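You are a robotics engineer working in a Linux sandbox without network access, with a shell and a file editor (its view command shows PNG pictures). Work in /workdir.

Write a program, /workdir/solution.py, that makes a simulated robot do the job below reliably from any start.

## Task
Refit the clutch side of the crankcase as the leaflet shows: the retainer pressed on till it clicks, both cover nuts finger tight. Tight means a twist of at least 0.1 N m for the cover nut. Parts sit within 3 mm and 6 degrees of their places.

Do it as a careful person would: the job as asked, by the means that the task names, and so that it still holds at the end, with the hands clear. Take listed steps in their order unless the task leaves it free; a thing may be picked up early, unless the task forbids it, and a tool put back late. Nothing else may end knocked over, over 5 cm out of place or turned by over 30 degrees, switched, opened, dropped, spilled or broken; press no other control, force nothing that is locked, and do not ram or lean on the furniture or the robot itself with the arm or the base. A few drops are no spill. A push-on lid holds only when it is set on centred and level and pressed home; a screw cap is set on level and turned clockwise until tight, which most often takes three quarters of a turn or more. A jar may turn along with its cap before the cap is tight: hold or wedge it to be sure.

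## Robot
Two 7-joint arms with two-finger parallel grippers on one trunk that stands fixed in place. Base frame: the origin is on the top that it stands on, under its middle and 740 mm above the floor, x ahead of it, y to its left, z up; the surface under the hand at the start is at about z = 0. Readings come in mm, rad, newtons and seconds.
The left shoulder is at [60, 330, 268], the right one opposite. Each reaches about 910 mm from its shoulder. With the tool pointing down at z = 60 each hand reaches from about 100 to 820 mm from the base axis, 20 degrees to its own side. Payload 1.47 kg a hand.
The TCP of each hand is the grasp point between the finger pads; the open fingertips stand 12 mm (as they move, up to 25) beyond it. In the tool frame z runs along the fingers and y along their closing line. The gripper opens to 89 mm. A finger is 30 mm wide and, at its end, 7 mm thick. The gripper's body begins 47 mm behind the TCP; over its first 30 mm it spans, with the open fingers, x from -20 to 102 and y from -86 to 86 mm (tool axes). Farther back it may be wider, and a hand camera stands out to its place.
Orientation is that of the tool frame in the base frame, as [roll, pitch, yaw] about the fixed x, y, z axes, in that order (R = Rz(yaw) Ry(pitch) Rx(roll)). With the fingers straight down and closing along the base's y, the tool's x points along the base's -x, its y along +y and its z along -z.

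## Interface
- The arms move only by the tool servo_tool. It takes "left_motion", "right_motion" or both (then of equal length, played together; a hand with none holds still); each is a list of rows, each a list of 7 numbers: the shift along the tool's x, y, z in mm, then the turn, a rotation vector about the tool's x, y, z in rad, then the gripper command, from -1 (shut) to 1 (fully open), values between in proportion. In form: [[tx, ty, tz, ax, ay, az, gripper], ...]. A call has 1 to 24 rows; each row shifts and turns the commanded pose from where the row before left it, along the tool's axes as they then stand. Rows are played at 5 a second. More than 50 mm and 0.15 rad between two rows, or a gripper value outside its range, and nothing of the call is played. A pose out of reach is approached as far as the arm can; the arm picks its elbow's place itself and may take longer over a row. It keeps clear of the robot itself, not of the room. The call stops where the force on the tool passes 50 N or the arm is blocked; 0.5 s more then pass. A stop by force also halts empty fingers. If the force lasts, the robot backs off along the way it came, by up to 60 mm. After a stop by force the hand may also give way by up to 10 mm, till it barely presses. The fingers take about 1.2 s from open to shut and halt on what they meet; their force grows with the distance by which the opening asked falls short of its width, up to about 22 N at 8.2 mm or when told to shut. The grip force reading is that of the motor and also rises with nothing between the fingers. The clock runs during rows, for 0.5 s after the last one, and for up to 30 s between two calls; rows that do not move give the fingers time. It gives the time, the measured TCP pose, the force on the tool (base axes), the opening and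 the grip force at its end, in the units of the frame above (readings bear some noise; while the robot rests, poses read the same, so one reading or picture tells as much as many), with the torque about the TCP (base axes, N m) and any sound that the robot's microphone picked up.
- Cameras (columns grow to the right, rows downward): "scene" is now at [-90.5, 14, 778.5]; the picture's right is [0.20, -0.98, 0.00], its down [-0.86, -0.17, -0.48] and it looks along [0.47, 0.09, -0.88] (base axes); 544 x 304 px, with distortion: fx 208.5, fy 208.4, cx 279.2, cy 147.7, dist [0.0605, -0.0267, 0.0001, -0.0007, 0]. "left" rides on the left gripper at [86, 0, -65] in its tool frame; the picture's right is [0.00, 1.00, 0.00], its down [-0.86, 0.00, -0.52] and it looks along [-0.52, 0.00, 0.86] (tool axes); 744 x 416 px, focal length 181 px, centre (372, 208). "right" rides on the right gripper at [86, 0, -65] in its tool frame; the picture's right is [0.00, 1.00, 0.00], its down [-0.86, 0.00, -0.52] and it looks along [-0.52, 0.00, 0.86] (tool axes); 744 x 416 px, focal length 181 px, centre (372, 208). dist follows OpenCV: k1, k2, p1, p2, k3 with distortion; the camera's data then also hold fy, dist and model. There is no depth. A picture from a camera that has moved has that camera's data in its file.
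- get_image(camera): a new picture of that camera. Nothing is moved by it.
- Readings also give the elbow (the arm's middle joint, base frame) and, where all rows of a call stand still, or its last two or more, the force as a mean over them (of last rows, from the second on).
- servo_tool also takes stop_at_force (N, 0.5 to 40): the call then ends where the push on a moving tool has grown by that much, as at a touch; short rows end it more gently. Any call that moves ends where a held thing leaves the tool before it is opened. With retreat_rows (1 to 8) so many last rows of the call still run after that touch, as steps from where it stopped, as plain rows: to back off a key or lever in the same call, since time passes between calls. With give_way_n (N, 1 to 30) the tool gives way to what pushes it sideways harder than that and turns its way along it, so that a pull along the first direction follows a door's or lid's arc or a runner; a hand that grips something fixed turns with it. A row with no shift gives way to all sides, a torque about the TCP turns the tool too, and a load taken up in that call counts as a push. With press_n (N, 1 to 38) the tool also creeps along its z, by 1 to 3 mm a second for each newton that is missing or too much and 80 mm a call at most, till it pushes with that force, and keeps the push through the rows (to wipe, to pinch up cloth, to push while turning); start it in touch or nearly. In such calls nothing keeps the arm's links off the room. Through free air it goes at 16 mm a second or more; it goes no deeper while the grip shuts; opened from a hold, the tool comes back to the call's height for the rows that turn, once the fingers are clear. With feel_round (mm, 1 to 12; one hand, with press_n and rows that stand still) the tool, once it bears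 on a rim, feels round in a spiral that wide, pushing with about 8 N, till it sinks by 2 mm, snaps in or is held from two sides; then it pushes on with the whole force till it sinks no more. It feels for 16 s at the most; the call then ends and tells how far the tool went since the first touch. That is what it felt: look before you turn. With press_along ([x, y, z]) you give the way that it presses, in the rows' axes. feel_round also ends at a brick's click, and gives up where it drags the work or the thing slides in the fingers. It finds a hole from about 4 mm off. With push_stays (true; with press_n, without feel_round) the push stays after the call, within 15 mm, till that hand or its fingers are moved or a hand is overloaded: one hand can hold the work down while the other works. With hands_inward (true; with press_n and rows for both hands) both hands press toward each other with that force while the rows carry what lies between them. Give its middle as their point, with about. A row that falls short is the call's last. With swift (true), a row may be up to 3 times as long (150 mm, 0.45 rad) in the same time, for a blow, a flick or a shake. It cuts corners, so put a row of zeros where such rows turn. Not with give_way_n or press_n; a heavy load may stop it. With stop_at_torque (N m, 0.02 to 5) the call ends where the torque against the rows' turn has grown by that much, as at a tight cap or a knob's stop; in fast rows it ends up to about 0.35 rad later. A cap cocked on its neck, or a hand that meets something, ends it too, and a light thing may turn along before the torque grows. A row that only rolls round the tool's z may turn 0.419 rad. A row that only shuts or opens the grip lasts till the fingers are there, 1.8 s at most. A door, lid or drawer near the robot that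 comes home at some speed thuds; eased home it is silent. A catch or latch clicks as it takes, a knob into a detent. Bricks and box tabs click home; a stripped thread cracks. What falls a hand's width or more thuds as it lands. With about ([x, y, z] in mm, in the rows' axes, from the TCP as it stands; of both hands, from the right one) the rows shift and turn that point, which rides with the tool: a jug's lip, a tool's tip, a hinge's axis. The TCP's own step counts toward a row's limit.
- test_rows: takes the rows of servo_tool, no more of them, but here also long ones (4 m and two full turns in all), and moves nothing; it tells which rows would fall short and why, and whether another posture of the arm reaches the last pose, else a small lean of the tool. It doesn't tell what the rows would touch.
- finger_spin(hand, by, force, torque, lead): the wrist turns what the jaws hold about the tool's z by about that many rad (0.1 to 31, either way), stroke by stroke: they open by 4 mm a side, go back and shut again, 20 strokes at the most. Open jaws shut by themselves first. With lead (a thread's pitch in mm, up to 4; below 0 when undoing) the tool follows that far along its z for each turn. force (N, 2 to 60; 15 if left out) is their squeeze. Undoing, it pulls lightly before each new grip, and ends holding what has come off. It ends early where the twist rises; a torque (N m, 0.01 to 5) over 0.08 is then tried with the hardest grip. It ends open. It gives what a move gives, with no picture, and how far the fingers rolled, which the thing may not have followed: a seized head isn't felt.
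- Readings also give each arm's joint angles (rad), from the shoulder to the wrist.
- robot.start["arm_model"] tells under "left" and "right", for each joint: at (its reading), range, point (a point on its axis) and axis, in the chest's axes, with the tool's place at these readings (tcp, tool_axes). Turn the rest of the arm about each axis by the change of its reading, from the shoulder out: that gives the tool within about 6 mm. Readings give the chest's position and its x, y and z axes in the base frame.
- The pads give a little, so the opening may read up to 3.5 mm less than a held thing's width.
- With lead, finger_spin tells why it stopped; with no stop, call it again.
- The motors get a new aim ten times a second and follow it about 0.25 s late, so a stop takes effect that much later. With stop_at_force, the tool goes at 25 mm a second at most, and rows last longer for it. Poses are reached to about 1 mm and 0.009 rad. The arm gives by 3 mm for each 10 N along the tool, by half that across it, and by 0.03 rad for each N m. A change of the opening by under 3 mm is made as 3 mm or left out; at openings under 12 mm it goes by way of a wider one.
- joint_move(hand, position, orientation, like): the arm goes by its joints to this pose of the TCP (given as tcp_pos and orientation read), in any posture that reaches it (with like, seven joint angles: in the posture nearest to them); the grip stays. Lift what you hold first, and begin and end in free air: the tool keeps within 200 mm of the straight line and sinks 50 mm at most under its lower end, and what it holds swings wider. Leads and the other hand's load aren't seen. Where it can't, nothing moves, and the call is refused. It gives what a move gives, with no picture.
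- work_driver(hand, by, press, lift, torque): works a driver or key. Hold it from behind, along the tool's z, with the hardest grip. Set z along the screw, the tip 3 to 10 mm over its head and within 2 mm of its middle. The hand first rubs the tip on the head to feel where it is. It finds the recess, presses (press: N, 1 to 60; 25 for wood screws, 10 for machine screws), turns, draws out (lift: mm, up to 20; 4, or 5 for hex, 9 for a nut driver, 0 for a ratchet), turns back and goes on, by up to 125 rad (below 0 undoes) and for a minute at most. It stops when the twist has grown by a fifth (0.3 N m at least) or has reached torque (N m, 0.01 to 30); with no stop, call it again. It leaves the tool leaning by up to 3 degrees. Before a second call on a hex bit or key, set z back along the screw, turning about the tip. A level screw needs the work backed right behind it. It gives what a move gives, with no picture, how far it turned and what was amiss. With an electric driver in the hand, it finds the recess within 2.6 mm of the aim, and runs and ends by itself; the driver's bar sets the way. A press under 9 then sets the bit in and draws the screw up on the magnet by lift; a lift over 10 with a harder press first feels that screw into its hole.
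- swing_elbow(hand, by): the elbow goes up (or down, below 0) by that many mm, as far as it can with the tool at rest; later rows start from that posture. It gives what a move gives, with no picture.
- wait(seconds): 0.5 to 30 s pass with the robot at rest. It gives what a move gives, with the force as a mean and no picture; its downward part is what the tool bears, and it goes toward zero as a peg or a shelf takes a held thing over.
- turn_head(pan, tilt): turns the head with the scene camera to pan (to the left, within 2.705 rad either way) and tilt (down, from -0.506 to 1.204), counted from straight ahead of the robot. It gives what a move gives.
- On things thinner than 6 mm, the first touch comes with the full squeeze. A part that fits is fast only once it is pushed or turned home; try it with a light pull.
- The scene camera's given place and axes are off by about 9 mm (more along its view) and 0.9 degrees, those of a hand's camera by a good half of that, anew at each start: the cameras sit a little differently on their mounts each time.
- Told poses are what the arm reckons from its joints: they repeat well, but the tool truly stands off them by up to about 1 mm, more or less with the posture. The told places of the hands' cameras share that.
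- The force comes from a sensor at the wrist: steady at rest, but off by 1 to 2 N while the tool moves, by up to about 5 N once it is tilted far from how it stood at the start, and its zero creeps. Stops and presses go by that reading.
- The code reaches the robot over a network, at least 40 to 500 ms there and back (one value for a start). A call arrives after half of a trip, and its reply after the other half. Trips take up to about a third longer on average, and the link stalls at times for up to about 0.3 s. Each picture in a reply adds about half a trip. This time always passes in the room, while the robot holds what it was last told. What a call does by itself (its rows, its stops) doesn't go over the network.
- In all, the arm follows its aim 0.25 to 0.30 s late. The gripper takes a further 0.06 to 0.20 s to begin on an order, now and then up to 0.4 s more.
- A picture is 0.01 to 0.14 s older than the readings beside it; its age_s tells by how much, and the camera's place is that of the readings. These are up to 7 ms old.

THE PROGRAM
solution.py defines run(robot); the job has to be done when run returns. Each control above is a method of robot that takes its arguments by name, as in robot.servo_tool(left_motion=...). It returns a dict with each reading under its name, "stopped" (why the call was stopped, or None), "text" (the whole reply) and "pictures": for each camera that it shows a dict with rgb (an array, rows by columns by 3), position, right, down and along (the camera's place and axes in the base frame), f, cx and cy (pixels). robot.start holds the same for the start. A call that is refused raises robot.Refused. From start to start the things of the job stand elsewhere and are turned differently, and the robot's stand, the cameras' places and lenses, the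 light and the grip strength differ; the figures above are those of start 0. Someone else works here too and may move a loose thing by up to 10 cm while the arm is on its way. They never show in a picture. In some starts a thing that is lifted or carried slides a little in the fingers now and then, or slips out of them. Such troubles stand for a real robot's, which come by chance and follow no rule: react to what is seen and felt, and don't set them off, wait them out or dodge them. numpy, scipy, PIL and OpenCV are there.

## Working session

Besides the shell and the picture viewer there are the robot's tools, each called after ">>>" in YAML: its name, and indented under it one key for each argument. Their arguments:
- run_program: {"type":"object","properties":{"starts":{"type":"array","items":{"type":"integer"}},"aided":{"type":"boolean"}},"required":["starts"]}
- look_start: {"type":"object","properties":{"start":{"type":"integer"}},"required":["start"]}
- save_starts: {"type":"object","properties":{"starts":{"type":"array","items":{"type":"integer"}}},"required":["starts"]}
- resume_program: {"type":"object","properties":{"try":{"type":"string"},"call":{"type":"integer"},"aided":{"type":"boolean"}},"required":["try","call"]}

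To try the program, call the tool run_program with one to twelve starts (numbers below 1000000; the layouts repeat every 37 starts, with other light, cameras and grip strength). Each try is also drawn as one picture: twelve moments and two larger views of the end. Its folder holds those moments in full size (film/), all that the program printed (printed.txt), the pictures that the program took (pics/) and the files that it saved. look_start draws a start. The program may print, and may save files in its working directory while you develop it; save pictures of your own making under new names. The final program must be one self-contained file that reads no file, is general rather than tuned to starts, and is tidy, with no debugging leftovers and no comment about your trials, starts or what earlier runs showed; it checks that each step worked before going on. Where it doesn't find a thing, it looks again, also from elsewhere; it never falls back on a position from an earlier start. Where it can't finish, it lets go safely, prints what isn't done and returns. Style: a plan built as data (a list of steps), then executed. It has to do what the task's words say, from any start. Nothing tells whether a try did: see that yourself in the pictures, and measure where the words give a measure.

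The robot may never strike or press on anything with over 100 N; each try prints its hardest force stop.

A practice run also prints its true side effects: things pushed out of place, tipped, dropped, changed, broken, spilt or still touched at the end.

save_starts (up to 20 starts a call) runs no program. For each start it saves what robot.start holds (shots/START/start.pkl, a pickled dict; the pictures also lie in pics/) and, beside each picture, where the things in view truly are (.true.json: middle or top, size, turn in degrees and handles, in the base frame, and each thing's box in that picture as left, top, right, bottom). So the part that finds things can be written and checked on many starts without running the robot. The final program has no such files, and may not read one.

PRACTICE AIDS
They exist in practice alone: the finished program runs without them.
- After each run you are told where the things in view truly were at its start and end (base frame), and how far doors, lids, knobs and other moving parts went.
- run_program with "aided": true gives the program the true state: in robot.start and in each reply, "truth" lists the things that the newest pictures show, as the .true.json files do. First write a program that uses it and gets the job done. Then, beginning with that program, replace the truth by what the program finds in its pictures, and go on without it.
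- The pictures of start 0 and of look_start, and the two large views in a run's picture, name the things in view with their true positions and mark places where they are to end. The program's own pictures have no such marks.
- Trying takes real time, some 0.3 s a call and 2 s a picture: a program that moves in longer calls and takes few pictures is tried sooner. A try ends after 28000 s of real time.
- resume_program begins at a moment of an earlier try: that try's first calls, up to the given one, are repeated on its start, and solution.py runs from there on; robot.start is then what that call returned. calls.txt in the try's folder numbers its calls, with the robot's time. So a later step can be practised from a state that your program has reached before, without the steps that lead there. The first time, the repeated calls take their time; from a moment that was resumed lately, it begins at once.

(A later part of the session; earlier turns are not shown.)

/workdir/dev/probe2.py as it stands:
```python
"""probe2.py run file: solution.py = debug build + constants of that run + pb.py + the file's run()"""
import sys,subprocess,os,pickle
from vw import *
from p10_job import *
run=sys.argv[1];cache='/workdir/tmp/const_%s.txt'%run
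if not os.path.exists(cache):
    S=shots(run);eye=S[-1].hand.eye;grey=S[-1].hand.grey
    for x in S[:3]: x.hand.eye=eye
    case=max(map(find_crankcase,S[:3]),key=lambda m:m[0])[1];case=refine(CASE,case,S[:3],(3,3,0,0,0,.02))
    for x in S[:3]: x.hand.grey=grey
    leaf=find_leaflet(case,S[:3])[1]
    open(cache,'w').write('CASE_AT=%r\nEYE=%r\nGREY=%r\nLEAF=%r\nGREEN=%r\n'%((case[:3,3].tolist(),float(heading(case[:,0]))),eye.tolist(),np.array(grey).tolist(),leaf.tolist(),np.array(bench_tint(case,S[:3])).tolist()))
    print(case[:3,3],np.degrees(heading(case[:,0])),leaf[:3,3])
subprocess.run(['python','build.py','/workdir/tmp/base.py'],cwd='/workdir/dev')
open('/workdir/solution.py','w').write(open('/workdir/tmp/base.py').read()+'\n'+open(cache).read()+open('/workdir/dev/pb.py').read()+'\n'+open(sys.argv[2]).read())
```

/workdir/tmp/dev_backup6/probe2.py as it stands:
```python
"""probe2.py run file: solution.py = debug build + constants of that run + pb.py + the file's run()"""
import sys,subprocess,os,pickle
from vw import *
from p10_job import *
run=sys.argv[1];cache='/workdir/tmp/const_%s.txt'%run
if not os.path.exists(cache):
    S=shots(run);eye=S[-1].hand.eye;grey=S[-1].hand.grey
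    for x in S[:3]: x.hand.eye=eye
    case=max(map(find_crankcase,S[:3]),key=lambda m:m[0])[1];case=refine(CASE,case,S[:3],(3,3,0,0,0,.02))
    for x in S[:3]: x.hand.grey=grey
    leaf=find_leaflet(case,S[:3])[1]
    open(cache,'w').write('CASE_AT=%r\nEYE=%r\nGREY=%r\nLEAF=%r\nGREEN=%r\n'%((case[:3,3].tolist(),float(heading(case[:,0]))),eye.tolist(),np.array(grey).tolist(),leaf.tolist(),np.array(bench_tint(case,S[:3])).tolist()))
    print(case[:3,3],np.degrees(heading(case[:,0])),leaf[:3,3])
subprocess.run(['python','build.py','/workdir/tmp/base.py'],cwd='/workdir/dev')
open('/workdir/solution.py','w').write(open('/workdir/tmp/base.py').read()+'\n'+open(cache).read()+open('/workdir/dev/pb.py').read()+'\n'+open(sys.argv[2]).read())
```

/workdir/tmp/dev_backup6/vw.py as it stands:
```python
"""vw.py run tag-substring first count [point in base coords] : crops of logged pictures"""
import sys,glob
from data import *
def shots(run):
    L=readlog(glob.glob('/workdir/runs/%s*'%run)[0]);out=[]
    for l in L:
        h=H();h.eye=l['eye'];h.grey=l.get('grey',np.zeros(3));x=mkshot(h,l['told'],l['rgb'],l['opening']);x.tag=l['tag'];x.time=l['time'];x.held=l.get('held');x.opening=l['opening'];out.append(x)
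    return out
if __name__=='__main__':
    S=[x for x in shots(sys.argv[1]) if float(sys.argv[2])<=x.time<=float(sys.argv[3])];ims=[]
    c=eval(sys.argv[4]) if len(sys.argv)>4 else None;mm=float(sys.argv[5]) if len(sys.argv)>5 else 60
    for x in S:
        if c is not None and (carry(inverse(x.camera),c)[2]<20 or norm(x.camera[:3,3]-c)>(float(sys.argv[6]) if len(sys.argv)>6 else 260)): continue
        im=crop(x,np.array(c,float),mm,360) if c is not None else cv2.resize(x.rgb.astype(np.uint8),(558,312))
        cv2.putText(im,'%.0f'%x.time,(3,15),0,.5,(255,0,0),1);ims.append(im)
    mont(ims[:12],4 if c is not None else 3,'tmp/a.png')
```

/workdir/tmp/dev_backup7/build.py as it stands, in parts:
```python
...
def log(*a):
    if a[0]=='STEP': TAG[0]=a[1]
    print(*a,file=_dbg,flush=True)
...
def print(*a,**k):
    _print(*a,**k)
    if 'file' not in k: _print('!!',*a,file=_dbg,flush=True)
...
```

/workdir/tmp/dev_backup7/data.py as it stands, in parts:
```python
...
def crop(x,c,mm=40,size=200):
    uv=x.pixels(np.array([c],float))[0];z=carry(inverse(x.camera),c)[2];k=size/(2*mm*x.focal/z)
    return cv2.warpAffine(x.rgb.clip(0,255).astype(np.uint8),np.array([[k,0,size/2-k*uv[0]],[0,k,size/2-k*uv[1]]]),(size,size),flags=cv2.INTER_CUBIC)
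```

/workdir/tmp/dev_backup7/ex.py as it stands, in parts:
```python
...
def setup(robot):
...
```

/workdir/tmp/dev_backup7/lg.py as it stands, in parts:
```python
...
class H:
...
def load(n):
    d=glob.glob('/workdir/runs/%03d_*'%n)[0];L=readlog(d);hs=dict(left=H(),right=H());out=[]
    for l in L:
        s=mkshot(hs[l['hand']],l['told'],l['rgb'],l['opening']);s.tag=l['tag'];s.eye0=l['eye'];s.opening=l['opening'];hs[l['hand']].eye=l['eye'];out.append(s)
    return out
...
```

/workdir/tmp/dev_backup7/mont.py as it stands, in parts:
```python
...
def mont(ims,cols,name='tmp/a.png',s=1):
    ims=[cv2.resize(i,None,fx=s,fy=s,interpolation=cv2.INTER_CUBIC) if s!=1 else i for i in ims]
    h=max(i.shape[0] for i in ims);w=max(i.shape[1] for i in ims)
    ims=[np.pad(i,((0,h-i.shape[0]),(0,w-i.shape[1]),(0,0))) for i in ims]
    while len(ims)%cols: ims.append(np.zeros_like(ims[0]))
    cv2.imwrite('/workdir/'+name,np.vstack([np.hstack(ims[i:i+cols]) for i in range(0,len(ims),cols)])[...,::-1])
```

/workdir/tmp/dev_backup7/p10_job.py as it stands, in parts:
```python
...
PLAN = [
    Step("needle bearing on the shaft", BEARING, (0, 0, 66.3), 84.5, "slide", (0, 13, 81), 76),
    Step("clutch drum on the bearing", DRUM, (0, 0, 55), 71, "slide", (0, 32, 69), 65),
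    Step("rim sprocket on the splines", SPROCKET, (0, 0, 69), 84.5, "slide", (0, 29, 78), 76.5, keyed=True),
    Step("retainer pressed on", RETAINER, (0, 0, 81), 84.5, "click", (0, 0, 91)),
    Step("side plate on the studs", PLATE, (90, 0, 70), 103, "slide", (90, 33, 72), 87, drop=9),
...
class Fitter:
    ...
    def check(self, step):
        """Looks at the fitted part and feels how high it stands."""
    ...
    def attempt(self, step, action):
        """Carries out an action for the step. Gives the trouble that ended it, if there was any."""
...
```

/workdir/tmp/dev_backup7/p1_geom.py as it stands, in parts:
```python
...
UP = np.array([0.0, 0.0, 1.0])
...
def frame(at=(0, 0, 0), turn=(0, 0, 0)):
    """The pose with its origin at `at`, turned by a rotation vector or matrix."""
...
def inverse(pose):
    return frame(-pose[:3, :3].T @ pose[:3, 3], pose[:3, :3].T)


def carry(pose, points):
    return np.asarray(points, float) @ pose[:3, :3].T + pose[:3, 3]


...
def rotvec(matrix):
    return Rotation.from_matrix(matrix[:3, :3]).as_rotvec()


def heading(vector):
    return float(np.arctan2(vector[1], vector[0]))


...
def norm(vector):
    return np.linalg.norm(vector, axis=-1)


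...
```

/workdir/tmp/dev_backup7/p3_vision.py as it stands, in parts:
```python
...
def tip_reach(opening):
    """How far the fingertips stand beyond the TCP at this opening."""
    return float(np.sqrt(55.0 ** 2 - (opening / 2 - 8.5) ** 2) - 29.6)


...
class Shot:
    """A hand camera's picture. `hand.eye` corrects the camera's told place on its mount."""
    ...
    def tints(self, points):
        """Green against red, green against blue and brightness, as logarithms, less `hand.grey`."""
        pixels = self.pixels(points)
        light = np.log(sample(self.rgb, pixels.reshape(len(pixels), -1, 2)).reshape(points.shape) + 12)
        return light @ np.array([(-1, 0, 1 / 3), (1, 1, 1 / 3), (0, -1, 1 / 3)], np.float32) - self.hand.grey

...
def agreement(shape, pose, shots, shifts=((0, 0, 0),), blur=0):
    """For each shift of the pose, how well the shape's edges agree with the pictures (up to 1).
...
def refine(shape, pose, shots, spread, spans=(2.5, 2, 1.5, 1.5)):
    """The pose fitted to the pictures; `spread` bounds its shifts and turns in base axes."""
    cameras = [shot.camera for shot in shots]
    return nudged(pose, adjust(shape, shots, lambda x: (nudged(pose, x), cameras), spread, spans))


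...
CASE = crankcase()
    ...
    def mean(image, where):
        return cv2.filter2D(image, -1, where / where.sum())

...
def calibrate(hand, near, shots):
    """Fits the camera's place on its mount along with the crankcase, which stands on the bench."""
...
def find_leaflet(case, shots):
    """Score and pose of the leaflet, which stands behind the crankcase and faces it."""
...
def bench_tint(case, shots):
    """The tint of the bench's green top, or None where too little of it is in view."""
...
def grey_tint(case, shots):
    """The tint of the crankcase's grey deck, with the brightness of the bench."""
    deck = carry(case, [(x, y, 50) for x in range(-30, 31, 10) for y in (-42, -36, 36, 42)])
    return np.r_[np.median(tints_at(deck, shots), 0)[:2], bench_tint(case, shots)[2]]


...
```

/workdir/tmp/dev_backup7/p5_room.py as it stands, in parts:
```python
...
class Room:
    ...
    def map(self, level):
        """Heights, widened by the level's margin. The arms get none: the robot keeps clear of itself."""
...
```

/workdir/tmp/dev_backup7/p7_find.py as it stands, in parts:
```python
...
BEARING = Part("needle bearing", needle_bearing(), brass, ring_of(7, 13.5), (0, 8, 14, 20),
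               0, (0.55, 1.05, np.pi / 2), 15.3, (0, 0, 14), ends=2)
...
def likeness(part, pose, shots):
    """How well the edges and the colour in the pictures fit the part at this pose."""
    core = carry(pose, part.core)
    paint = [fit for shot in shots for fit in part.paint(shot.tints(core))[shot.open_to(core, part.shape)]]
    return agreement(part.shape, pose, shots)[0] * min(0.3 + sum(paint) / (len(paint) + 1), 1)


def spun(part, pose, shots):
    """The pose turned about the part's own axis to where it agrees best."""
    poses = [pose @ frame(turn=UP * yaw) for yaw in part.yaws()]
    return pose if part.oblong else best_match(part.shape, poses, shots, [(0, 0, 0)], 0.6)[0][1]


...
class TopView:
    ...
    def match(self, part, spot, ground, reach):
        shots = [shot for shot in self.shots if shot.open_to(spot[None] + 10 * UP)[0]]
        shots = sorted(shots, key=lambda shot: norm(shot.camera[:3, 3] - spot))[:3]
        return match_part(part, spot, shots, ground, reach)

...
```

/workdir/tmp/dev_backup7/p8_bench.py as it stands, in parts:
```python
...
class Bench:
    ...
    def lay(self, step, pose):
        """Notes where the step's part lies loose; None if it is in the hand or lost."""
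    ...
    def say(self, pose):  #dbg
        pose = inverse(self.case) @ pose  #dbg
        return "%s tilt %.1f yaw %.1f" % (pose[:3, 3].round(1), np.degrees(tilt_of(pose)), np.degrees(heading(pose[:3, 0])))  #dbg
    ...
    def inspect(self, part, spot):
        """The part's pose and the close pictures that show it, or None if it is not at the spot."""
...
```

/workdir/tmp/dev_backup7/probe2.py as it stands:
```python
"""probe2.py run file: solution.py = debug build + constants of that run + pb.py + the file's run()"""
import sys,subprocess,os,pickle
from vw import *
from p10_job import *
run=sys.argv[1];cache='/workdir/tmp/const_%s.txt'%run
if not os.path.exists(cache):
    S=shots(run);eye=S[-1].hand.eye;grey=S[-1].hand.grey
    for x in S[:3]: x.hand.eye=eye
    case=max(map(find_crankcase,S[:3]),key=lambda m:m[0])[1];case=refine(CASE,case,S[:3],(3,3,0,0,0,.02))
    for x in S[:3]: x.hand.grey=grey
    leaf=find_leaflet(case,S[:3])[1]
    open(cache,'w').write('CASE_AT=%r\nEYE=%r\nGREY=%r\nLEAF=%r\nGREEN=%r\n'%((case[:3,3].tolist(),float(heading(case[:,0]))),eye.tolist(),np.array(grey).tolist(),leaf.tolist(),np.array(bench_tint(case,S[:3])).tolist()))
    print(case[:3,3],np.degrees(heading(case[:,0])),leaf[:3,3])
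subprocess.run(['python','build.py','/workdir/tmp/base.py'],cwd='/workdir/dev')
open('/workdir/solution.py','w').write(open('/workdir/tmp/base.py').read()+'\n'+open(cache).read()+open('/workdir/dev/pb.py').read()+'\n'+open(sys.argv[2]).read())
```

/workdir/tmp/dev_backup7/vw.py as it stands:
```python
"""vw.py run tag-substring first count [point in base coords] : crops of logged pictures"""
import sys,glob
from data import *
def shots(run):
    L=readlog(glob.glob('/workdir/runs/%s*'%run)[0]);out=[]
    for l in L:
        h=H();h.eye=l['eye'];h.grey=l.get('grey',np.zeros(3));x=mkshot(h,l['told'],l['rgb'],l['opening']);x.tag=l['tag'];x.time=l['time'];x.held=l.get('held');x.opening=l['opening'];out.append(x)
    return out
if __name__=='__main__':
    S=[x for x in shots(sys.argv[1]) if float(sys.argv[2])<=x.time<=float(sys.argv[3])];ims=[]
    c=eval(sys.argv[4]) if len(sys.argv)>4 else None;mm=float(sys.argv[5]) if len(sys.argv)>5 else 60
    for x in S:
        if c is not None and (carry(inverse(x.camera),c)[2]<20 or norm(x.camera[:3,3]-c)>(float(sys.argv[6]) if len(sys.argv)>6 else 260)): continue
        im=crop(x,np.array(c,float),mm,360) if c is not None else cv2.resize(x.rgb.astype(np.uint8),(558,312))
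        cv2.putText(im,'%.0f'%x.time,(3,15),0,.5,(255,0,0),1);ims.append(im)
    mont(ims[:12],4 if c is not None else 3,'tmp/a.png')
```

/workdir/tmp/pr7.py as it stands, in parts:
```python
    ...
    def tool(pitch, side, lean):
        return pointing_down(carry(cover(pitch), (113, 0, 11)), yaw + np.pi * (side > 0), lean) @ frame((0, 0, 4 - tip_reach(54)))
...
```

View /workdir/runs/058_start1046/pics/058_left.png

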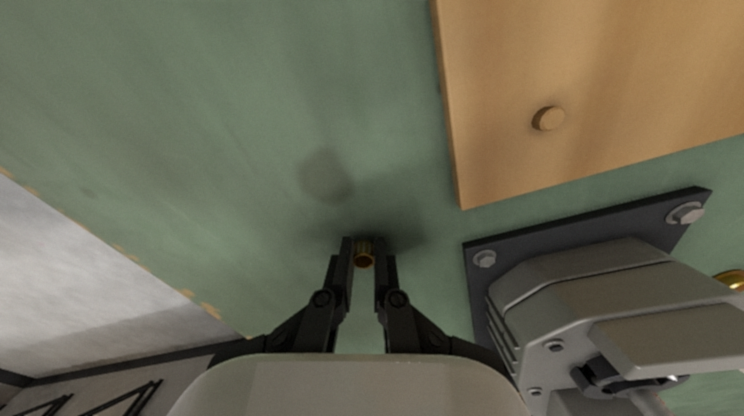

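```bash
cd /workdir/dev; cat data.py | head -70; cat > t_chk.py <<'EOF'
import sys,glob,json,builtins
builtins.log=lambda *a:None
from data import *
from p10_job import *
from PIL import Image
def runshots(run):
    h=H();h.eye=np.eye(4);h.grey=np.zeros(3);out=[]
    for f in sorted(glob.glob('/workdir/runs/%s/pics/*_left.json'%run)+glob.glob('/workdir/runs/%s/pics/*_right.json'%run)):
        if '/000_' in f: continue
        d=json.load(open(f));d['rgb']=np.array(Image.open(f[:-4]+'png').convert('RGB'))
        s=Shot(h,d,60);s.name=f.split('/')[-1][:-5];out.append(s)
    return h,out
if __name__=='__main__':
    h,S=runshots(sys.argv[1])
    case=max(map(find_crankcase,S[:3]),key=lambda m:m[0])[1]
    case=calibrate(h,case,S[:3]);h.grey=grey_tint(case,S[:3])
    print(case[:3,3],np.degrees(heading(case[:,0])),h.eye[:3,3],rotvec(h.eye),h.grey,[agreement(CASE,case,[s])[0] for s in S[:3]])
    step=PLAN[int(sys.argv[2])];part=step.part;seat=case@frame(step.seat);ims=[]
    for s in S:
        t=carry(inverse(case),s.tool[:3,3])
        if norm(t[:2]-(step.feeler[0],0))<1.5 and abs(t[2]-112-tip_reach(step.feeler[1]))<2:
            pose=refine(part.shape,spun(part,seat,[s]),[s],(1,1,0,0,0,.05))
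            core=carry(pose,part.core)
            print(s.name,t.round(1),carry(inverse(case),pose[:3,3]).round(1),'like %.2f agree %.2f'%(likeness(part,pose,[s]),agreement(part.shape,pose,[s])[0]),part.paint(s.tints(core)).round(1),s.tints(core).mean(0).round(2))
            ims.append(crop(s,seat[:3,3]+8*UP,60,400))
    mont(ims[:6],3,'tmp/a.png')
EOF
OMP_NUM_THREADS=1 python t_chk.py 058_start1046 0
```

```text
import sys;sys.path.insert(0,'/workdir/dev')
from lg import *
DIRS={}
for d in sorted(glob.glob('/workdir/runs/01[3-7]_*')):
    import os
    if os.path.exists(d+'/meta.pkl') and not d.endswith('014_start26') and not d.endswith('014_start10'): DIRS[int(d.split('start')[1])]=d
MOVED={24:'bearing',25:'cover',29:'drum',30:'cover',35:'retainer',4:'drum'}
def layout(s):
    d=DIRS[s];m=pickle.load(open(d+'/meta.pkl','rb'));h=H();m['shots']=[]
    L=readlog(d);h.eye=L[-1]['eye'];h.name=L[-1]['hand'];h.shoulder=np.array([60,330. if h.name=='left' else -330,268]);m['hand']=h
    for l in L:
        x=mkshot(h,l['told'],l['rgb'],l['opening']);x.tag=l['tag'];x.opening=l['opening'];m['shots'].append(x)
    m['survey']=[x for x in m['shots'] if x.tag in('cal','survey')]
    m['parts']=[]
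    for t in m['truth']:
        n=t['name'].split()[-1]
        if n in('board','leaflet'): continue
        c=np.array(t['centre']);ss=sorted([x for x in m['shots'] if x.tag==t['name']],key=lambda x:norm(x.camera[:3,3]-c))
        if n=='nut':
            other=[np.array(u['centre']) for u in m['truth'] if u['name']==t['name'] and u is not t]
            al=[x for x in m['shots'] if x.tag==t['name']]
            order=[u for u in m['truth'] if u['name']==t['name']]
            if len(al)==2*len(order): k=[u is t for u in order].index(True);ss=al[2*k:2*k+2]
            else: ss=[x for x in ss if norm(x.camera[:3,3]-c)<200][:2]
        m['parts'].append((n,t,ss))
    return m
def crop(x,c,mm=40,size=200):
    uv=x.pixels(np.array([c],float))[0];z=carry(inverse(x.camera),c)[2];k=size/(2*mm*x.focal/z)
    return cv2.warpAffine(x.rgb.clip(0,255).astype(np.uint8),np.array([[k,0,size/2-k*uv[0]],[0,k,size/2-k*uv[1]]]),(size,size),flags=cv2.INTER_CUBIC)
[395.   320.41   0.  ] -135.40309198865967 [  5.7   -4.93 -16.12] [-0. -0. -0.] [-0.03  0.04  4.69] [np.float64(0.7120723205318219), np.float64(0.6521484263926013), np.float64(0.6539470405033995)]
072_left [  0.3   0.4 137.2] [ 0.6  0.6 66.3] like 0.25 agree 0.33 [0.7 0.8 1.  1.  1.  0.8 0.4 0.2 0.  0.1 0.  0. ] [-0.1   0.18 -0.24]
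321_left [  0.4  -0.  137. ] [ 0.4 -0.5 66.3] like 0.26 agree 0.44 [0.3 0.4 0.4 0.3 0.5 0.4 0.4 0.3 0.4 0.  0.  0.4] [-0.12  0.2  -0.02]
428_left [ -0.7  -0.7 137.8] [-0.1 -0.4 66.3] like 0.25 agree 0.43 [0.3 0.3 0.6 0.4 0.3 0.3 0.3 0.3 0.4 0.1 0.  0.4] [-0.13  0.22 -0.06]
```

```bash
cd /workdir/dev; cat > ../tmp/const_058_start1046.txt <<'EOF'
EOF
OMP_NUM_THREADS=1 python - <<'EOF'
from t_chk import *
def const(run):
    h,S=runshots(run)
    case=max(map(find_crankcase,S[:3]),key=lambda m:m[0])[1]
    case=calibrate(h,case,S[:3]);h.grey=grey_tint(case,S[:3])
    leaf=find_leaflet(case,S[:3])[1]
    open('/workdir/tmp/const_%s.txt'%run,'w').write('CASE_AT=%r\nEYE=%r\nGREY=%r\nLEAF=%r\nGREEN=%r\n'%((case[:3,3].tolist(),float(heading(case[:,0]))),h.eye.tolist(),np.array(h.grey).tolist(),leaf.tolist(),np.array(bench_tint(case,S[:3])).tolist()))
const('058_start1046')
EOF
cat > ../tmp/pr8.py <<'EOF'
def run(robot):
    b, f = setup(robot, 0); h = b.hand
    _n = h.note
    def note(r):
        _n(r); log("   ", b.say(h.pose), h.opening, h.force, (r.get("stopped") or "")[:60])
    h.note = note
    for k in range(2):
        f.attempt(PLAN[0], lambda: f.check(PLAN[0]))
EOF
python probe2.py 058_start1046 ../tmp/pr8.py
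```

```text
2144 lines
```

>>> resume_program:
  try: "058_start1046"
  call: 55

```text
start 1046: the program ran to its end; ended at 160 s after 13 calls; force stops 0; side effects: none; picture: runs/059_start1046/film.png
truly, at the start (base frame, mm): needle bearing middle [372.0, 495.0, 7.0], turned -97.0 degrees; clutch drum middle [500.0, 622.0, 13.0], turned -76.0 degrees; rim sprocket middle [738.0, 455.0, 4.0], turned 91.0 degrees; steel side plate middle [181.0, 109.0, 23.0], turned -138.0 degrees; sprocket cover middle [206.0, -63.0, 18.0], turned 33.0 degrees; push-on retainer middle [472.0, 201.0, 5.0], turned -44.0 degrees; cover nut middle [213.0, 306.0, 6.0], turned -79.0 degrees; cover nut middle [-68.0, 146.0, 6.0], turned -91.0 degrees; clutch leaflet middle [624.0, 87.0, 133.0], turned -144.0 degrees; square parts board middle [554.0, 458.0, 8.0], turned -135.0 degrees; narrow parts board middle [148.0, 79.0, 11.0], turned -138.0 degrees
truly, at the end (base frame, mm): needle bearing middle [394.0, 319.0, 74.0], turned -112.0 degrees; clutch drum middle [500.0, 622.0, 13.0], turned -76.0 degrees; rim sprocket middle [738.0, 455.0, 4.0], turned 91.0 degrees; steel side plate middle [181.0, 109.0, 23.0], turned -138.0 degrees; sprocket cover middle [206.0, -63.0, 18.0], turned 33.0 degrees; push-on retainer middle [472.0, 201.0, 5.0], turned -44.0 degrees; cover nut middle [213.0, 306.0, 6.0], turned -79.0 degrees; cover nut middle [-68.0, 146.0, 6.0], turned -91.0 degrees; square parts board middle [554.0, 458.0, 8.0], turned -135.0 degrees; clutch leaflet middle [624.0, 87.0, 133.0], turned -144.0 degrees; narrow parts board middle [148.0, 79.0, 11.0], turned -138.0 degrees
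needle bearing on the shaft: the needle bearing does not sit right
needle bearing on the shaft: the needle bearing does not sit right
```

View /workdir/tmp/a.png

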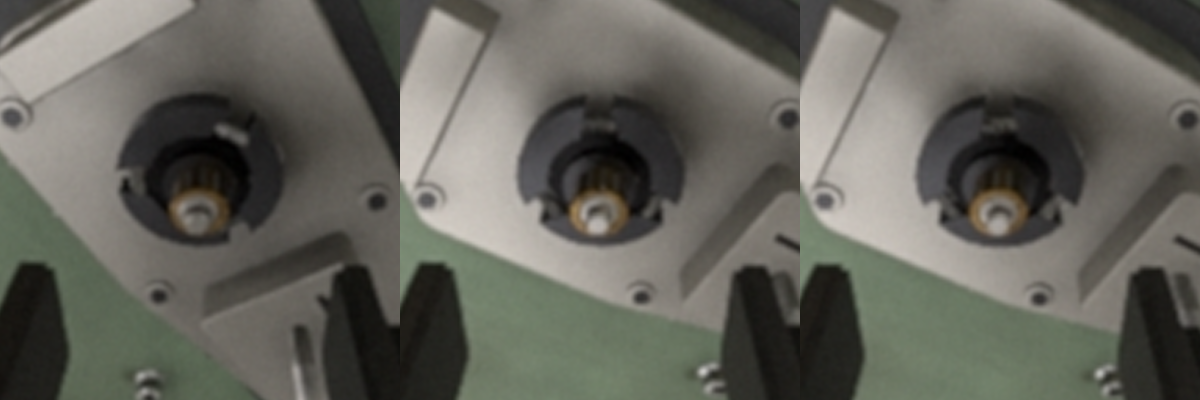

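```bash
cd /workdir; cat runs/059_start1046/debug.txt | cut -c1-200; grep -h "  check" runs/05[1]*/debug.txt runs/034*/debug.txt runs/03[12]*/debug.txt | awk '{print}' | python -c "
import sys,re,collections
D=collections.defaultdict(list)
for l in sys.stdin:
    m=re.match(r'\s*check \[(.*?)\].*?yaw \S+ (\S+) proud (\S+) (\S+)',l)
    if m:
        p=[float(x) for x in m.group(1).split()];D[round(p[2])].append((float(m.group(2)),float(m.group(3)),float(m.group(4))))
import numpy as np
for k,v in D.items():
    v=np.array(v);print(k,len(v),'score',np.sort(v[:,0])[:5],np.median(v[:,0]),'proud',np.sort(v[:,1]).round(1)[[0,1,2,len(v)//2,-3,-2,-1]],'open',v[:,2].min(),np.median(v[:,2]),v[:,2].max())
"
```

```text
    [ -0.4  -0.3 137.7] tilt 179.9 yaw 150.0 60.0 [-0.1 -0.3  0. ] 
    [  0.3  -1.4 134.5] tilt 179.9 yaw 150.0 12.8 [-0.3 -0.3  0. ] 
    [  0.4   0.1 110.7] tilt 179.9 yaw 150.0 12.8 [-0.2 -0.1 -0.5] 
    [  0.2   0.5 103.1] tilt 179.6 yaw 150.0 12.8 [-0.4 -0.2 -0.1] 
  check [ 0.8  0.7 66.3] tilt 0.0 yaw -0.1 0.23 proud -3.3 12.8
    [  0.3  -0.4 136.8] tilt 179.6 yaw 150.0 12.8 [-0.2  0.  -0.2] 
!! needle bearing on the shaft: the needle bearing does not sit right
    [  0.7   0.6 137.7] tilt 180.0 yaw 150.0 59.2 [-0.1  0.2 -0.2] 
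    [  0.1   0.6 137.8] tilt 180.0 yaw 150.0 13.3 [-0.1 -0.1 -0.1] 
    [ -0.1   0.5 111. ] tilt 180.0 yaw 150.0 13.3 [ 0.1  0.  -0.2] 
    [ -0.3   0.5 102.5] tilt 179.9 yaw 150.0 13.6 [-0.1  0.   1.9] 
  check [ 0.  -0.8 66.3] tilt 0.0 yaw -0.0 0.28 proud -3.9 13.6
    [ -0.3  -0.1 136.6] tilt 179.9 yaw 150.0 13.3 [-0.1 -0.3 -0.4] 
!! needle bearing on the shaft: the needle bearing does not sit right
66 31 score [0.25 0.26 0.26 0.28 0.29] 0.35 proud [-2.8 -1.9 -1.6 -1.  -0.5 -0.4  0.4] open 12.2 13.2 13.7
55 32 score [0.44 0.46 0.5  0.5  0.51] 0.58 proud [-1.3 -1.1 -1.  -0.4  0.1  0.2  0.9] open 31.4 32.3 32.5
69 32 score [0.31 0.34 0.35 0.51 0.51] 0.55 proud [-1.5 -1.4 -1.4 -0.7 -0.2  1.   9.4] open 28.7 29.05 29.3
81 29 score [0.42 0.44 0.46 0.46 0.46] 0.53 proud [-1.8 -1.5 -1.4 -0.9 -0.4 -0.1  0.6] open 0.0 0.0 0.0
70 29 score [0.41 0.43 0.44 0.46 0.46] 0.5 proud [-1.3 -1.1 -1.1 -0.5 -0.2  0.1  1.1] open 32.3 32.8 33.7
72 30 score [0.63 0.63 0.64 0.64 0.64] 0.65 proud [-1.3 -1.2 -0.8 -0.4  0.1  0.1  1. ] open 23.4 23.7 24.5
95 57 score [0.52 0.53 0.53 0.54 0.54] 0.61 proud [-1.1 -1.1 -1.  -0.4  0.4  0.7  1.2] open 4.0 8.8 10.1
```

```bash
cd /workdir/dev; export OMP_NUM_THREADS=1; python t_chk.py 057_start1039 2; cp ../tmp/a.png ../tmp/a1.png; python t_chk.py 057_start1040 2; python - <<'EOF'
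from PIL import Image
a=Image.open('/workdir/tmp/a1.png');b=Image.open('/workdir/tmp/a.png')
c=Image.new('RGB',(max(a.width,b.width),a.height+b.height));c.paste(a,(0,0));c.paste(b,(0,a.height));c.save('/workdir/tmp/a.png')
EOF
grep -h "  check" ../runs/*/debug.txt | grep -E " 6[67]\.[0-9]\]" | awk '{print $(NF-3), $(NF-1), $NF}' | sort -n | head -20
```

```text
[253.06 406.16   0.  ] -90.18058436833823 [ 5.3  -3.14 -2.52] [-0.  0.  0.] [-0.04  0.05  4.76] [np.float64(0.7178298465952851), np.float64(0.6916802839393995), np.float64(0.6780346968353934)]
106_left [  0.3   0.7 136.8] [-0.3  0.9 69. ] like 0.30 agree 0.30 [0.8 1.  1.  1.  1.  1.  1.  0.  0.2 0.9 1.  1. ] [ 0.02 -0.04 -1.16]
161_left [  0.4   0.2 137.4] [ 0.1 -1.8 69. ] like 0.06 agree 0.12 [0.2 0.4 1.  1.  0.  0.  0.  0.  0.  0.  0.  0. ] [ 0.01 -0.07 -0.23]
194_left [ -0.2  -0.4 137.2] [ 1.1 -1.2 69. ] like 0.34 agree 0.34 [1. 1. 1. 1. 1. 1. 1. 1. 0. 1. 0. 1.] [-0.01 -0.03 -1.11]
232_left [ -0.1   0.6 137. ] [ 1.4  0.  69. ] like 0.24 agree 0.24 [0.9 1.  1.  1.  1.  1.  1.  0.8 0.7 1.  1.  1. ] [ 0.02 -0.01 -0.73]
262_left [ -0.2   0.2 136.8] [-0.8  0.4 69. ] like 0.51 agree 0.51 [1.  1.  1.  1.  1.  1.  1.  1.  1.  1.  0.4 1. ] [-0.01 -0.   -1.2 ]
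293_left [ -0.7   0.1 136.4] [-1.   0.3 69. ] like 0.34 agree 0.40 [0. 1. 1. 1. 1. 1. 1. 1. 0. 0. 0. 0.] [-0.05  0.26 -0.87]
[395.37 318.31   0.  ] -135.50847155691258 [-0.62 -1.56 -4.41] [ 0.   -0.    0.01] [-0.02  0.05  4.86] [np.float64(0.7159133044656821), np.float64(0.6942961141132988), np.float64(0.6676841462914342)]
075_left [  0.4   1.  137.7] [-0.5  0.3 69. ] like 0.30 agree 0.35 [0.  1.  1.  1.  1.  1.  0.  0.1 0.1 0.5 0.7 0.9] [ 0.   -0.03 -0.9 ]
109_left [ -0.5   0.6 135.8] [ 0.2 -0.2 69. ] like 0.15 agree 0.15 [1.  1.  1.  1.  1.  1.  1.  1.  0.4 0.5 0.  0. ] [ 0.01 -0.03 -0.66]
144_left [  0.7   0.2 136.4] [ 1.  -1.1 69. ] like 0.30 agree 0.30 [1. 1. 1. 1. 1. 1. 1. 1. 1. 1. 1. 1.] [-0.   -0.02 -1.13]
179_left [ -0.6   0.8 136.1] [-1.  -0.2 69. ] like 0.06 agree 0.10 [1.  1.  0.6 0.3 0.2 0.  0.  0.  0.  0.1 0.5 1. ] [ 0.   -0.04 -0.5 ]
211_left [ -0.5  -0.  136.9] [-0.5 -1.6 69. ] like 0.50 agree 0.50 [1. 1. 1. 1. 1. 1. 1. 1. 0. 0. 1. 1.] [ 0.   -0.02 -0.89]
243_left [ -0.5  -0.4 136.8] [-0.5 -1.8 69. ] like 0.40 agree 0.47 [0. 0. 1. 1. 1. 1. 1. 1. 1. 0. 0. 0.] [-0.07  0.24 -1.06]
[0.1 0.5] 13.0
0.23 -3.3 12.8
0.25 -0.5 12.9
0.25 -0.9 13.2
0.26 -0.4 12.4
0.26 -0.8 13.2
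0.28 -1.1 13.0
0.28 -1.2 13.2
0.28 -1.2 13.3
0.28 -1.4 12.8
0.28 -3.9 13.6
0.29 -0.9 13.3
0.29 -1.0 13.1
0.29 -1.3 12.8
0.29 -1.4 13.3
0.29 -1.6 13.3
0.3 -0.2 12.4
0.3 -0.7 13.1
0.3 -1.0 13.2
0.3 -1.1 13.6
```

View /workdir/tmp/a.png

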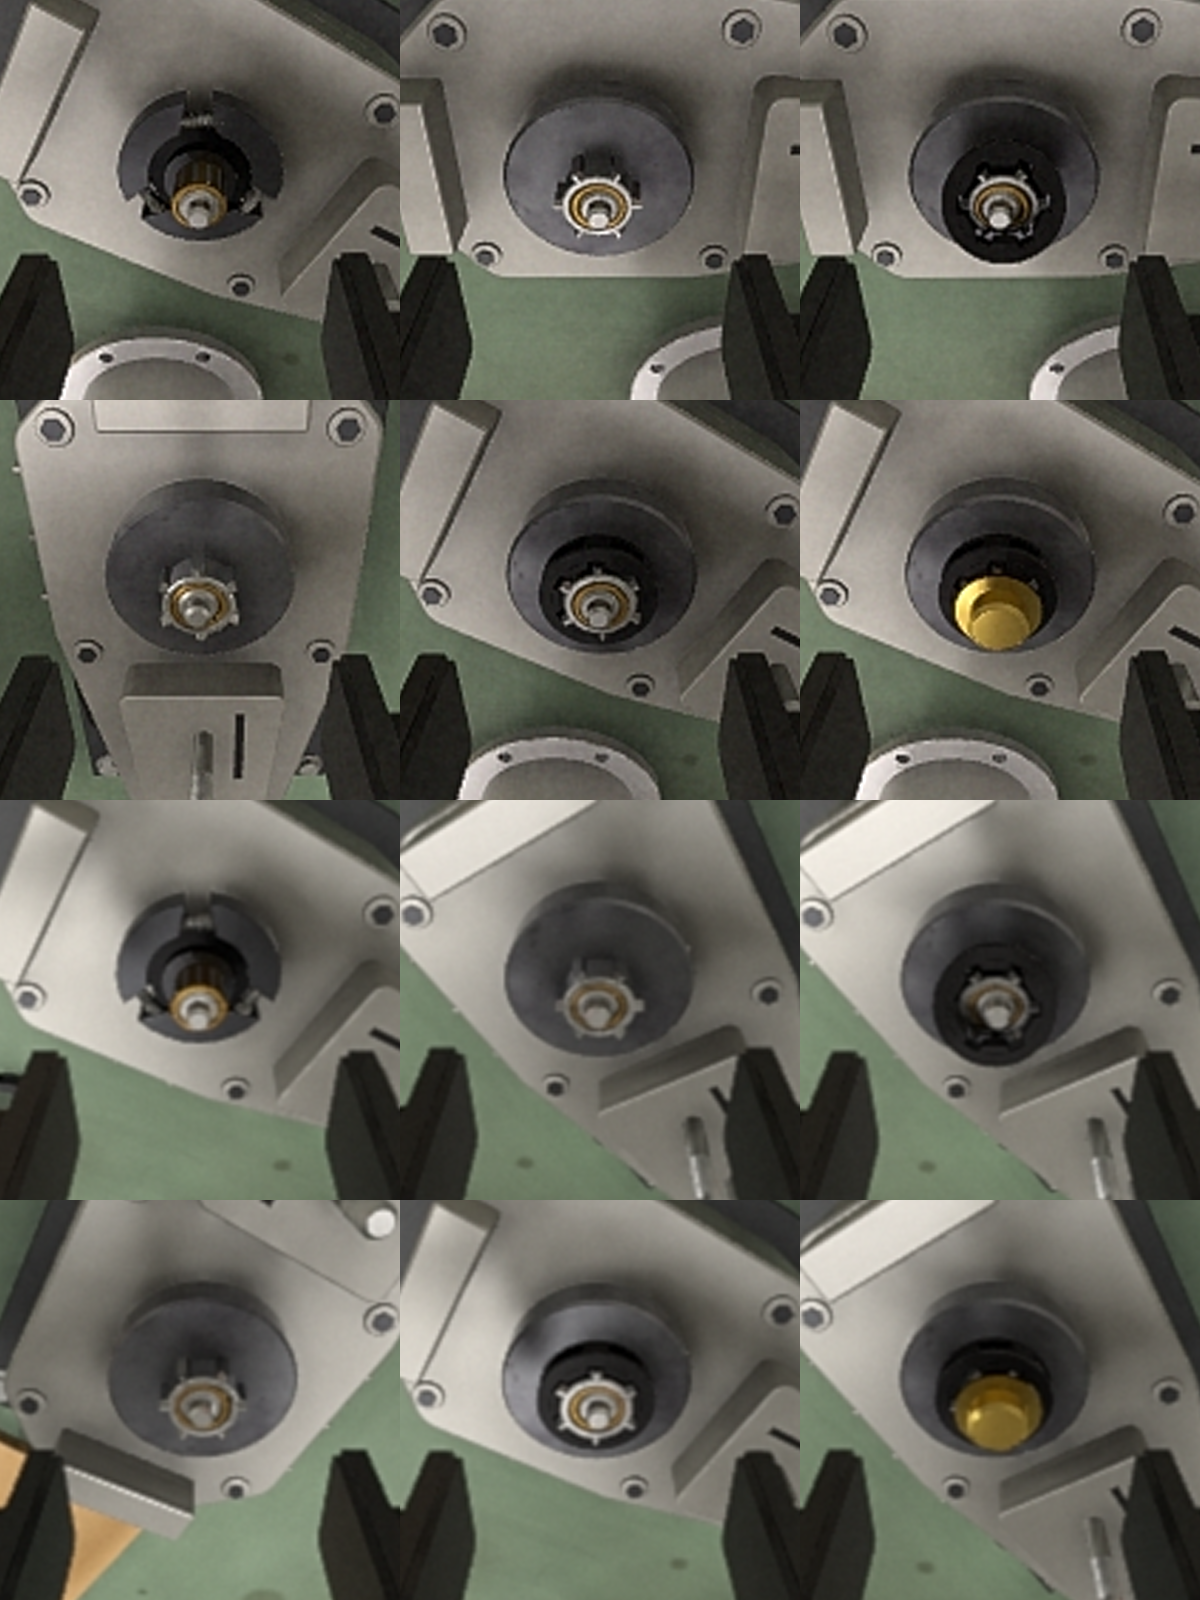

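```bash
cd /workdir/dev; export OMP_NUM_THREADS=1; python - <<'EOF'
from t_chk import *
def const(run):
    h,S=runshots(run)
    case=max(map(find_crankcase,S[:3]),key=lambda m:m[0])[1]
    case=calibrate(h,case,S[:3]);h.grey=grey_tint(case,S[:3])
    leaf=find_leaflet(case,S[:3])[1]
    open('/workdir/tmp/const_%s.txt'%run,'w').write('CASE_AT=%r\nEYE=%r\nGREY=%r\nLEAF=%r\nGREEN=%r\n'%((case[:3,3].tolist(),float(heading(case[:,0]))),h.eye.tolist(),np.array(h.grey).tolist(),leaf.tolist(),np.array(bench_tint(case,S[:3])).tolist()))
const('057_start1040');const('058_start1049')
EOF
cat > ../tmp/pr8.py <<'EOF'
def run(robot):
    b, f = setup(robot, 0); h = b.hand
    for k in range(3):
        f.attempt(PLAN[0], lambda: f.check(PLAN[0]))
        b.lay(PLAN[0], None)
        b.inspect(BEARING, carry(b.case, (0, 0, 73)))
EOF
python probe2.py 058_start1046 ../tmp/pr8.py; grep -n get_image ../runs/058_start1049/calls.txt | head -4;  grep -n get_image ../runs/058_start1046/calls.txt | head -4
```

```text
2144 lines
4:4 15.8 s get_image
6:6 20.2 s get_image
8:8 24.6 s get_image
11:11 34.8 s get_image
5:5 16.8 s get_image
7:7 21.4 s get_image
9:9 26.0 s get_image
12:12 36.6 s get_image
```

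>>> resume_program:
  try: "058_start1046"
  call: 12

```text
start 1046: the program ran to its end; ended at 80 s after 28 calls; force stops 0; side effects: none; picture: runs/060_start1046/film.png
truly, at the start (base frame, mm): needle bearing middle [372.0, 495.0, 7.0], turned -97.0 degrees; clutch drum middle [500.0, 622.0, 13.0], turned -76.0 degrees; rim sprocket middle [738.0, 455.0, 4.0], turned 91.0 degrees; steel side plate middle [181.0, 109.0, 23.0], turned -138.0 degrees; sprocket cover middle [206.0, -63.0, 18.0], turned 33.0 degrees; push-on retainer middle [472.0, 201.0, 5.0], turned -44.0 degrees; cover nut middle [213.0, 306.0, 6.0], turned -79.0 degrees; cover nut middle [-68.0, 146.0, 6.0], turned -91.0 degrees; clutch leaflet middle [624.0, 87.0, 133.0], turned -144.0 degrees; square parts board middle [554.0, 458.0, 8.0], turned -135.0 degrees; narrow parts board middle [148.0, 79.0, 11.0], turned -138.0 degrees
truly, at the end (base frame, mm): needle bearing middle [372.0, 495.0, 7.0], turned -97.0 degrees; clutch drum middle [500.0, 622.0, 13.0], turned -76.0 degrees; rim sprocket middle [738.0, 455.0, 4.0], turned 91.0 degrees; steel side plate middle [181.0, 109.0, 23.0], turned -138.0 degrees; sprocket cover middle [206.0, -63.0, 18.0], turned 33.0 degrees; push-on retainer middle [472.0, 201.0, 5.0], turned -44.0 degrees; cover nut middle [213.0, 306.0, 6.0], turned -79.0 degrees; cover nut middle [-68.0, 146.0, 6.0], turned -91.0 degrees; square parts board middle [554.0, 458.0, 8.0], turned -135.0 degrees; narrow parts board middle [148.0, 79.0, 11.0], turned -138.0 degrees; clutch leaflet middle [624.0, 87.0, 133.0], turned -144.0 degrees
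needle bearing on the shaft: the needle bearing does not sit right
needle bearing on the shaft: the needle bearing does not sit right
needle bearing on the shaft: the needle bearing does not sit right
```

```bash
cd /workdir/dev; grep -E "check|inspect" ../runs/060*/debug.txt; python probe2.py 057_start1040 ../tmp/pr8.py
```

```text
  check [ 1.3  0.3 66.3] tilt 0.0 yaw -0.0 0.09 proud -3.2 12.5
  inspect needle bearing 0.11 0.15 [-7.2  2.7 92.1] tilt 23.2 yaw 143.0
  check [ 1.3  0.  66.3] tilt 0.0 yaw -0.0 0.08 proud -3.2 13.3
  inspect needle bearing 0.12 0.16 [-7.   2.8 92.3] tilt 21.8 yaw 134.7
  check [ 1.2  0.2 66.3] tilt 0.0 yaw -0.0 0.08 proud -3.7 13.3
  inspect needle bearing 0.09 0.13 [-1.2 -2.1 84. ] tilt 36.9 yaw 138.5
2144 lines
```

>>> resume_program:
  try: "057_start1040"
  call: 12

```text
start 1040: the program ran to its end; ended at 84 s after 28 calls; force stops 0; side effects: none; picture: runs/061_start1040/film.png
truly, at the start (base frame, mm): needle bearing middle [602.0, 387.0, 17.0], turned -97.0 degrees; clutch drum middle [598.0, 638.0, 13.0], turned 174.0 degrees; rim sprocket middle [310.0, 448.0, 4.0], turned 119.0 degrees; steel side plate middle [127.0, 200.0, 23.0], turned -148.0 degrees; sprocket cover middle [157.0, -69.0, 18.0], turned 15.0 degrees; push-on retainer middle [477.0, 229.0, 5.0], turned 133.0 degrees; cover nut middle [359.0, 131.0, 6.0], turned -97.0 degrees; square parts board middle [569.0, 420.0, 8.0], turned -141.0 degrees; clutch leaflet middle [667.0, 161.0, 133.0], turned -125.0 degrees
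truly, at the end (base frame, mm): clutch drum middle [598.0, 638.0, 13.0], turned 174.0 degrees; rim sprocket middle [310.0, 448.0, 4.0], turned 119.0 degrees; steel side plate middle [127.0, 200.0, 23.0], turned -148.0 degrees; sprocket cover middle [157.0, -69.0, 18.0], turned 15.0 degrees; push-on retainer middle [477.0, 229.0, 5.0], turned 133.0 degrees; cover nut middle [359.0, 131.0, 6.0], turned -97.0 degrees; cover nut middle [140.0, 104.0, 6.0], turned -177.0 degrees; square parts board middle [569.0, 420.0, 8.0], turned -141.0 degrees; narrow parts board middle [89.0, 177.0, 11.0], turned -148.0 degrees; clutch leaflet middle [667.0, 161.0, 133.0], turned -125.0 degrees
needle bearing on the shaft: the needle bearing does not sit right
needle bearing on the shaft: the needle bearing does not sit right
needle bearing on the shaft: the needle bearing does not sit right
```

```bash
cd /workdir/dev; grep -E "check|inspect" ../runs/061*/debug.txt; python probe2.py 058_start1049 ../tmp/pr8.py
```

```text
  check [ 1.5  0.2 66.3] tilt 0.0 yaw -0.1 0.09 proud -3.1 13.0
  inspect needle bearing 0.12 0.12 [-2.7  3.7 71.3] tilt 0.0 yaw 160.0
  check [ 1.   0.2 66.3] tilt 0.0 yaw -0.1 0.1 proud -2.3 13.0
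  inspect needle bearing 0.1 0.14 [-3.3  3.3 88.7] tilt 24.0 yaw 105.5
  check [ 1.4  0.4 66.3] tilt 0.0 yaw -0.1 0.09 proud -4.2 13.3
  inspect needle bearing 0.08 0.12 [-0.9 -3.7 83.6] tilt 37.4 yaw 133.7
2144 lines
```

>>> resume_program:
  try: "058_start1049"
  call: 12

```text
start 1049: the program ran to its end; ended at 76 s after 28 calls; force stops 0; side effects: none; picture: runs/062_start1049/film.png
truly, at the start (base frame, mm): needle bearing middle [632.0, 716.0, 7.0], turned 133.0 degrees; clutch drum middle [610.0, 319.0, 13.0], turned -23.0 degrees; rim sprocket middle [422.0, 564.0, 4.0], turned 75.0 degrees; steel side plate middle [178.0, 265.0, 23.0], turned -137.0 degrees; sprocket cover middle [230.0, 115.0, 18.0], turned -144.0 degrees; push-on retainer middle [410.0, 255.0, 13.0], turned -140.0 degrees; cover nut middle [494.0, 186.0, 6.0], turned 66.0 degrees; cover nut middle [337.0, 436.0, 6.0], turned 163.0 degrees; square parts board middle [624.0, 528.0, 8.0], turned -135.0 degrees; narrow parts board middle [146.0, 235.0, 11.0], turned -137.0 degrees; clutch leaflet middle [739.0, 191.0, 133.0], turned -128.0 degrees
truly, at the end (base frame, mm): clutch drum middle [610.0, 319.0, 13.0], turned -23.0 degrees; rim sprocket middle [422.0, 564.0, 4.0], turned 75.0 degrees; steel side plate middle [178.0, 265.0, 23.0], turned -137.0 degrees; sprocket cover middle [230.0, 115.0, 18.0], turned -144.0 degrees; push-on retainer middle [410.0, 255.0, 13.0], turned -140.0 degrees; cover nut middle [494.0, 186.0, 6.0], turned 66.0 degrees; cover nut middle [337.0, 436.0, 6.0], turned 163.0 degrees; square parts board middle [624.0, 528.0, 8.0], turned -135.0 degrees; narrow parts board middle [146.0, 235.0, 11.0], turned -137.0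 degrees; clutch leaflet middle [739.0, 191.0, 133.0], turned -128.0 degrees
needle bearing on the shaft: the needle bearing does not sit right
needle bearing on the shaft: the needle bearing does not sit right
needle bearing on the shaft: the needle bearing does not sit right
```

```bash
cd /workdir/dev; grep -E "check|inspect" ../runs/062*/debug.txt
```

```text
  check [ 1.2  0.6 66.3] tilt 0.0 yaw -0.1 0.08 proud -4.4 13.1
  inspect needle bearing 0.12 0.12 [-4.7  2.  74.2] tilt 0.0 yaw 106.3
  check [ 1.4  0.5 66.3] tilt 0.0 yaw -0.0 0.08 proud -3.9 13.1
  inspect needle bearing 0.12 0.12 [-5.   2.4 74.4] tilt 0.0 yaw 108.5
  check [ 1.3  0.6 66.3] tilt 0.0 yaw -0.0 0.08 proud -3.8 12.8
  inspect needle bearing 0.12 0.12 [-4.9  2.1 74.2] tilt 0.0 yaw 104.3
```

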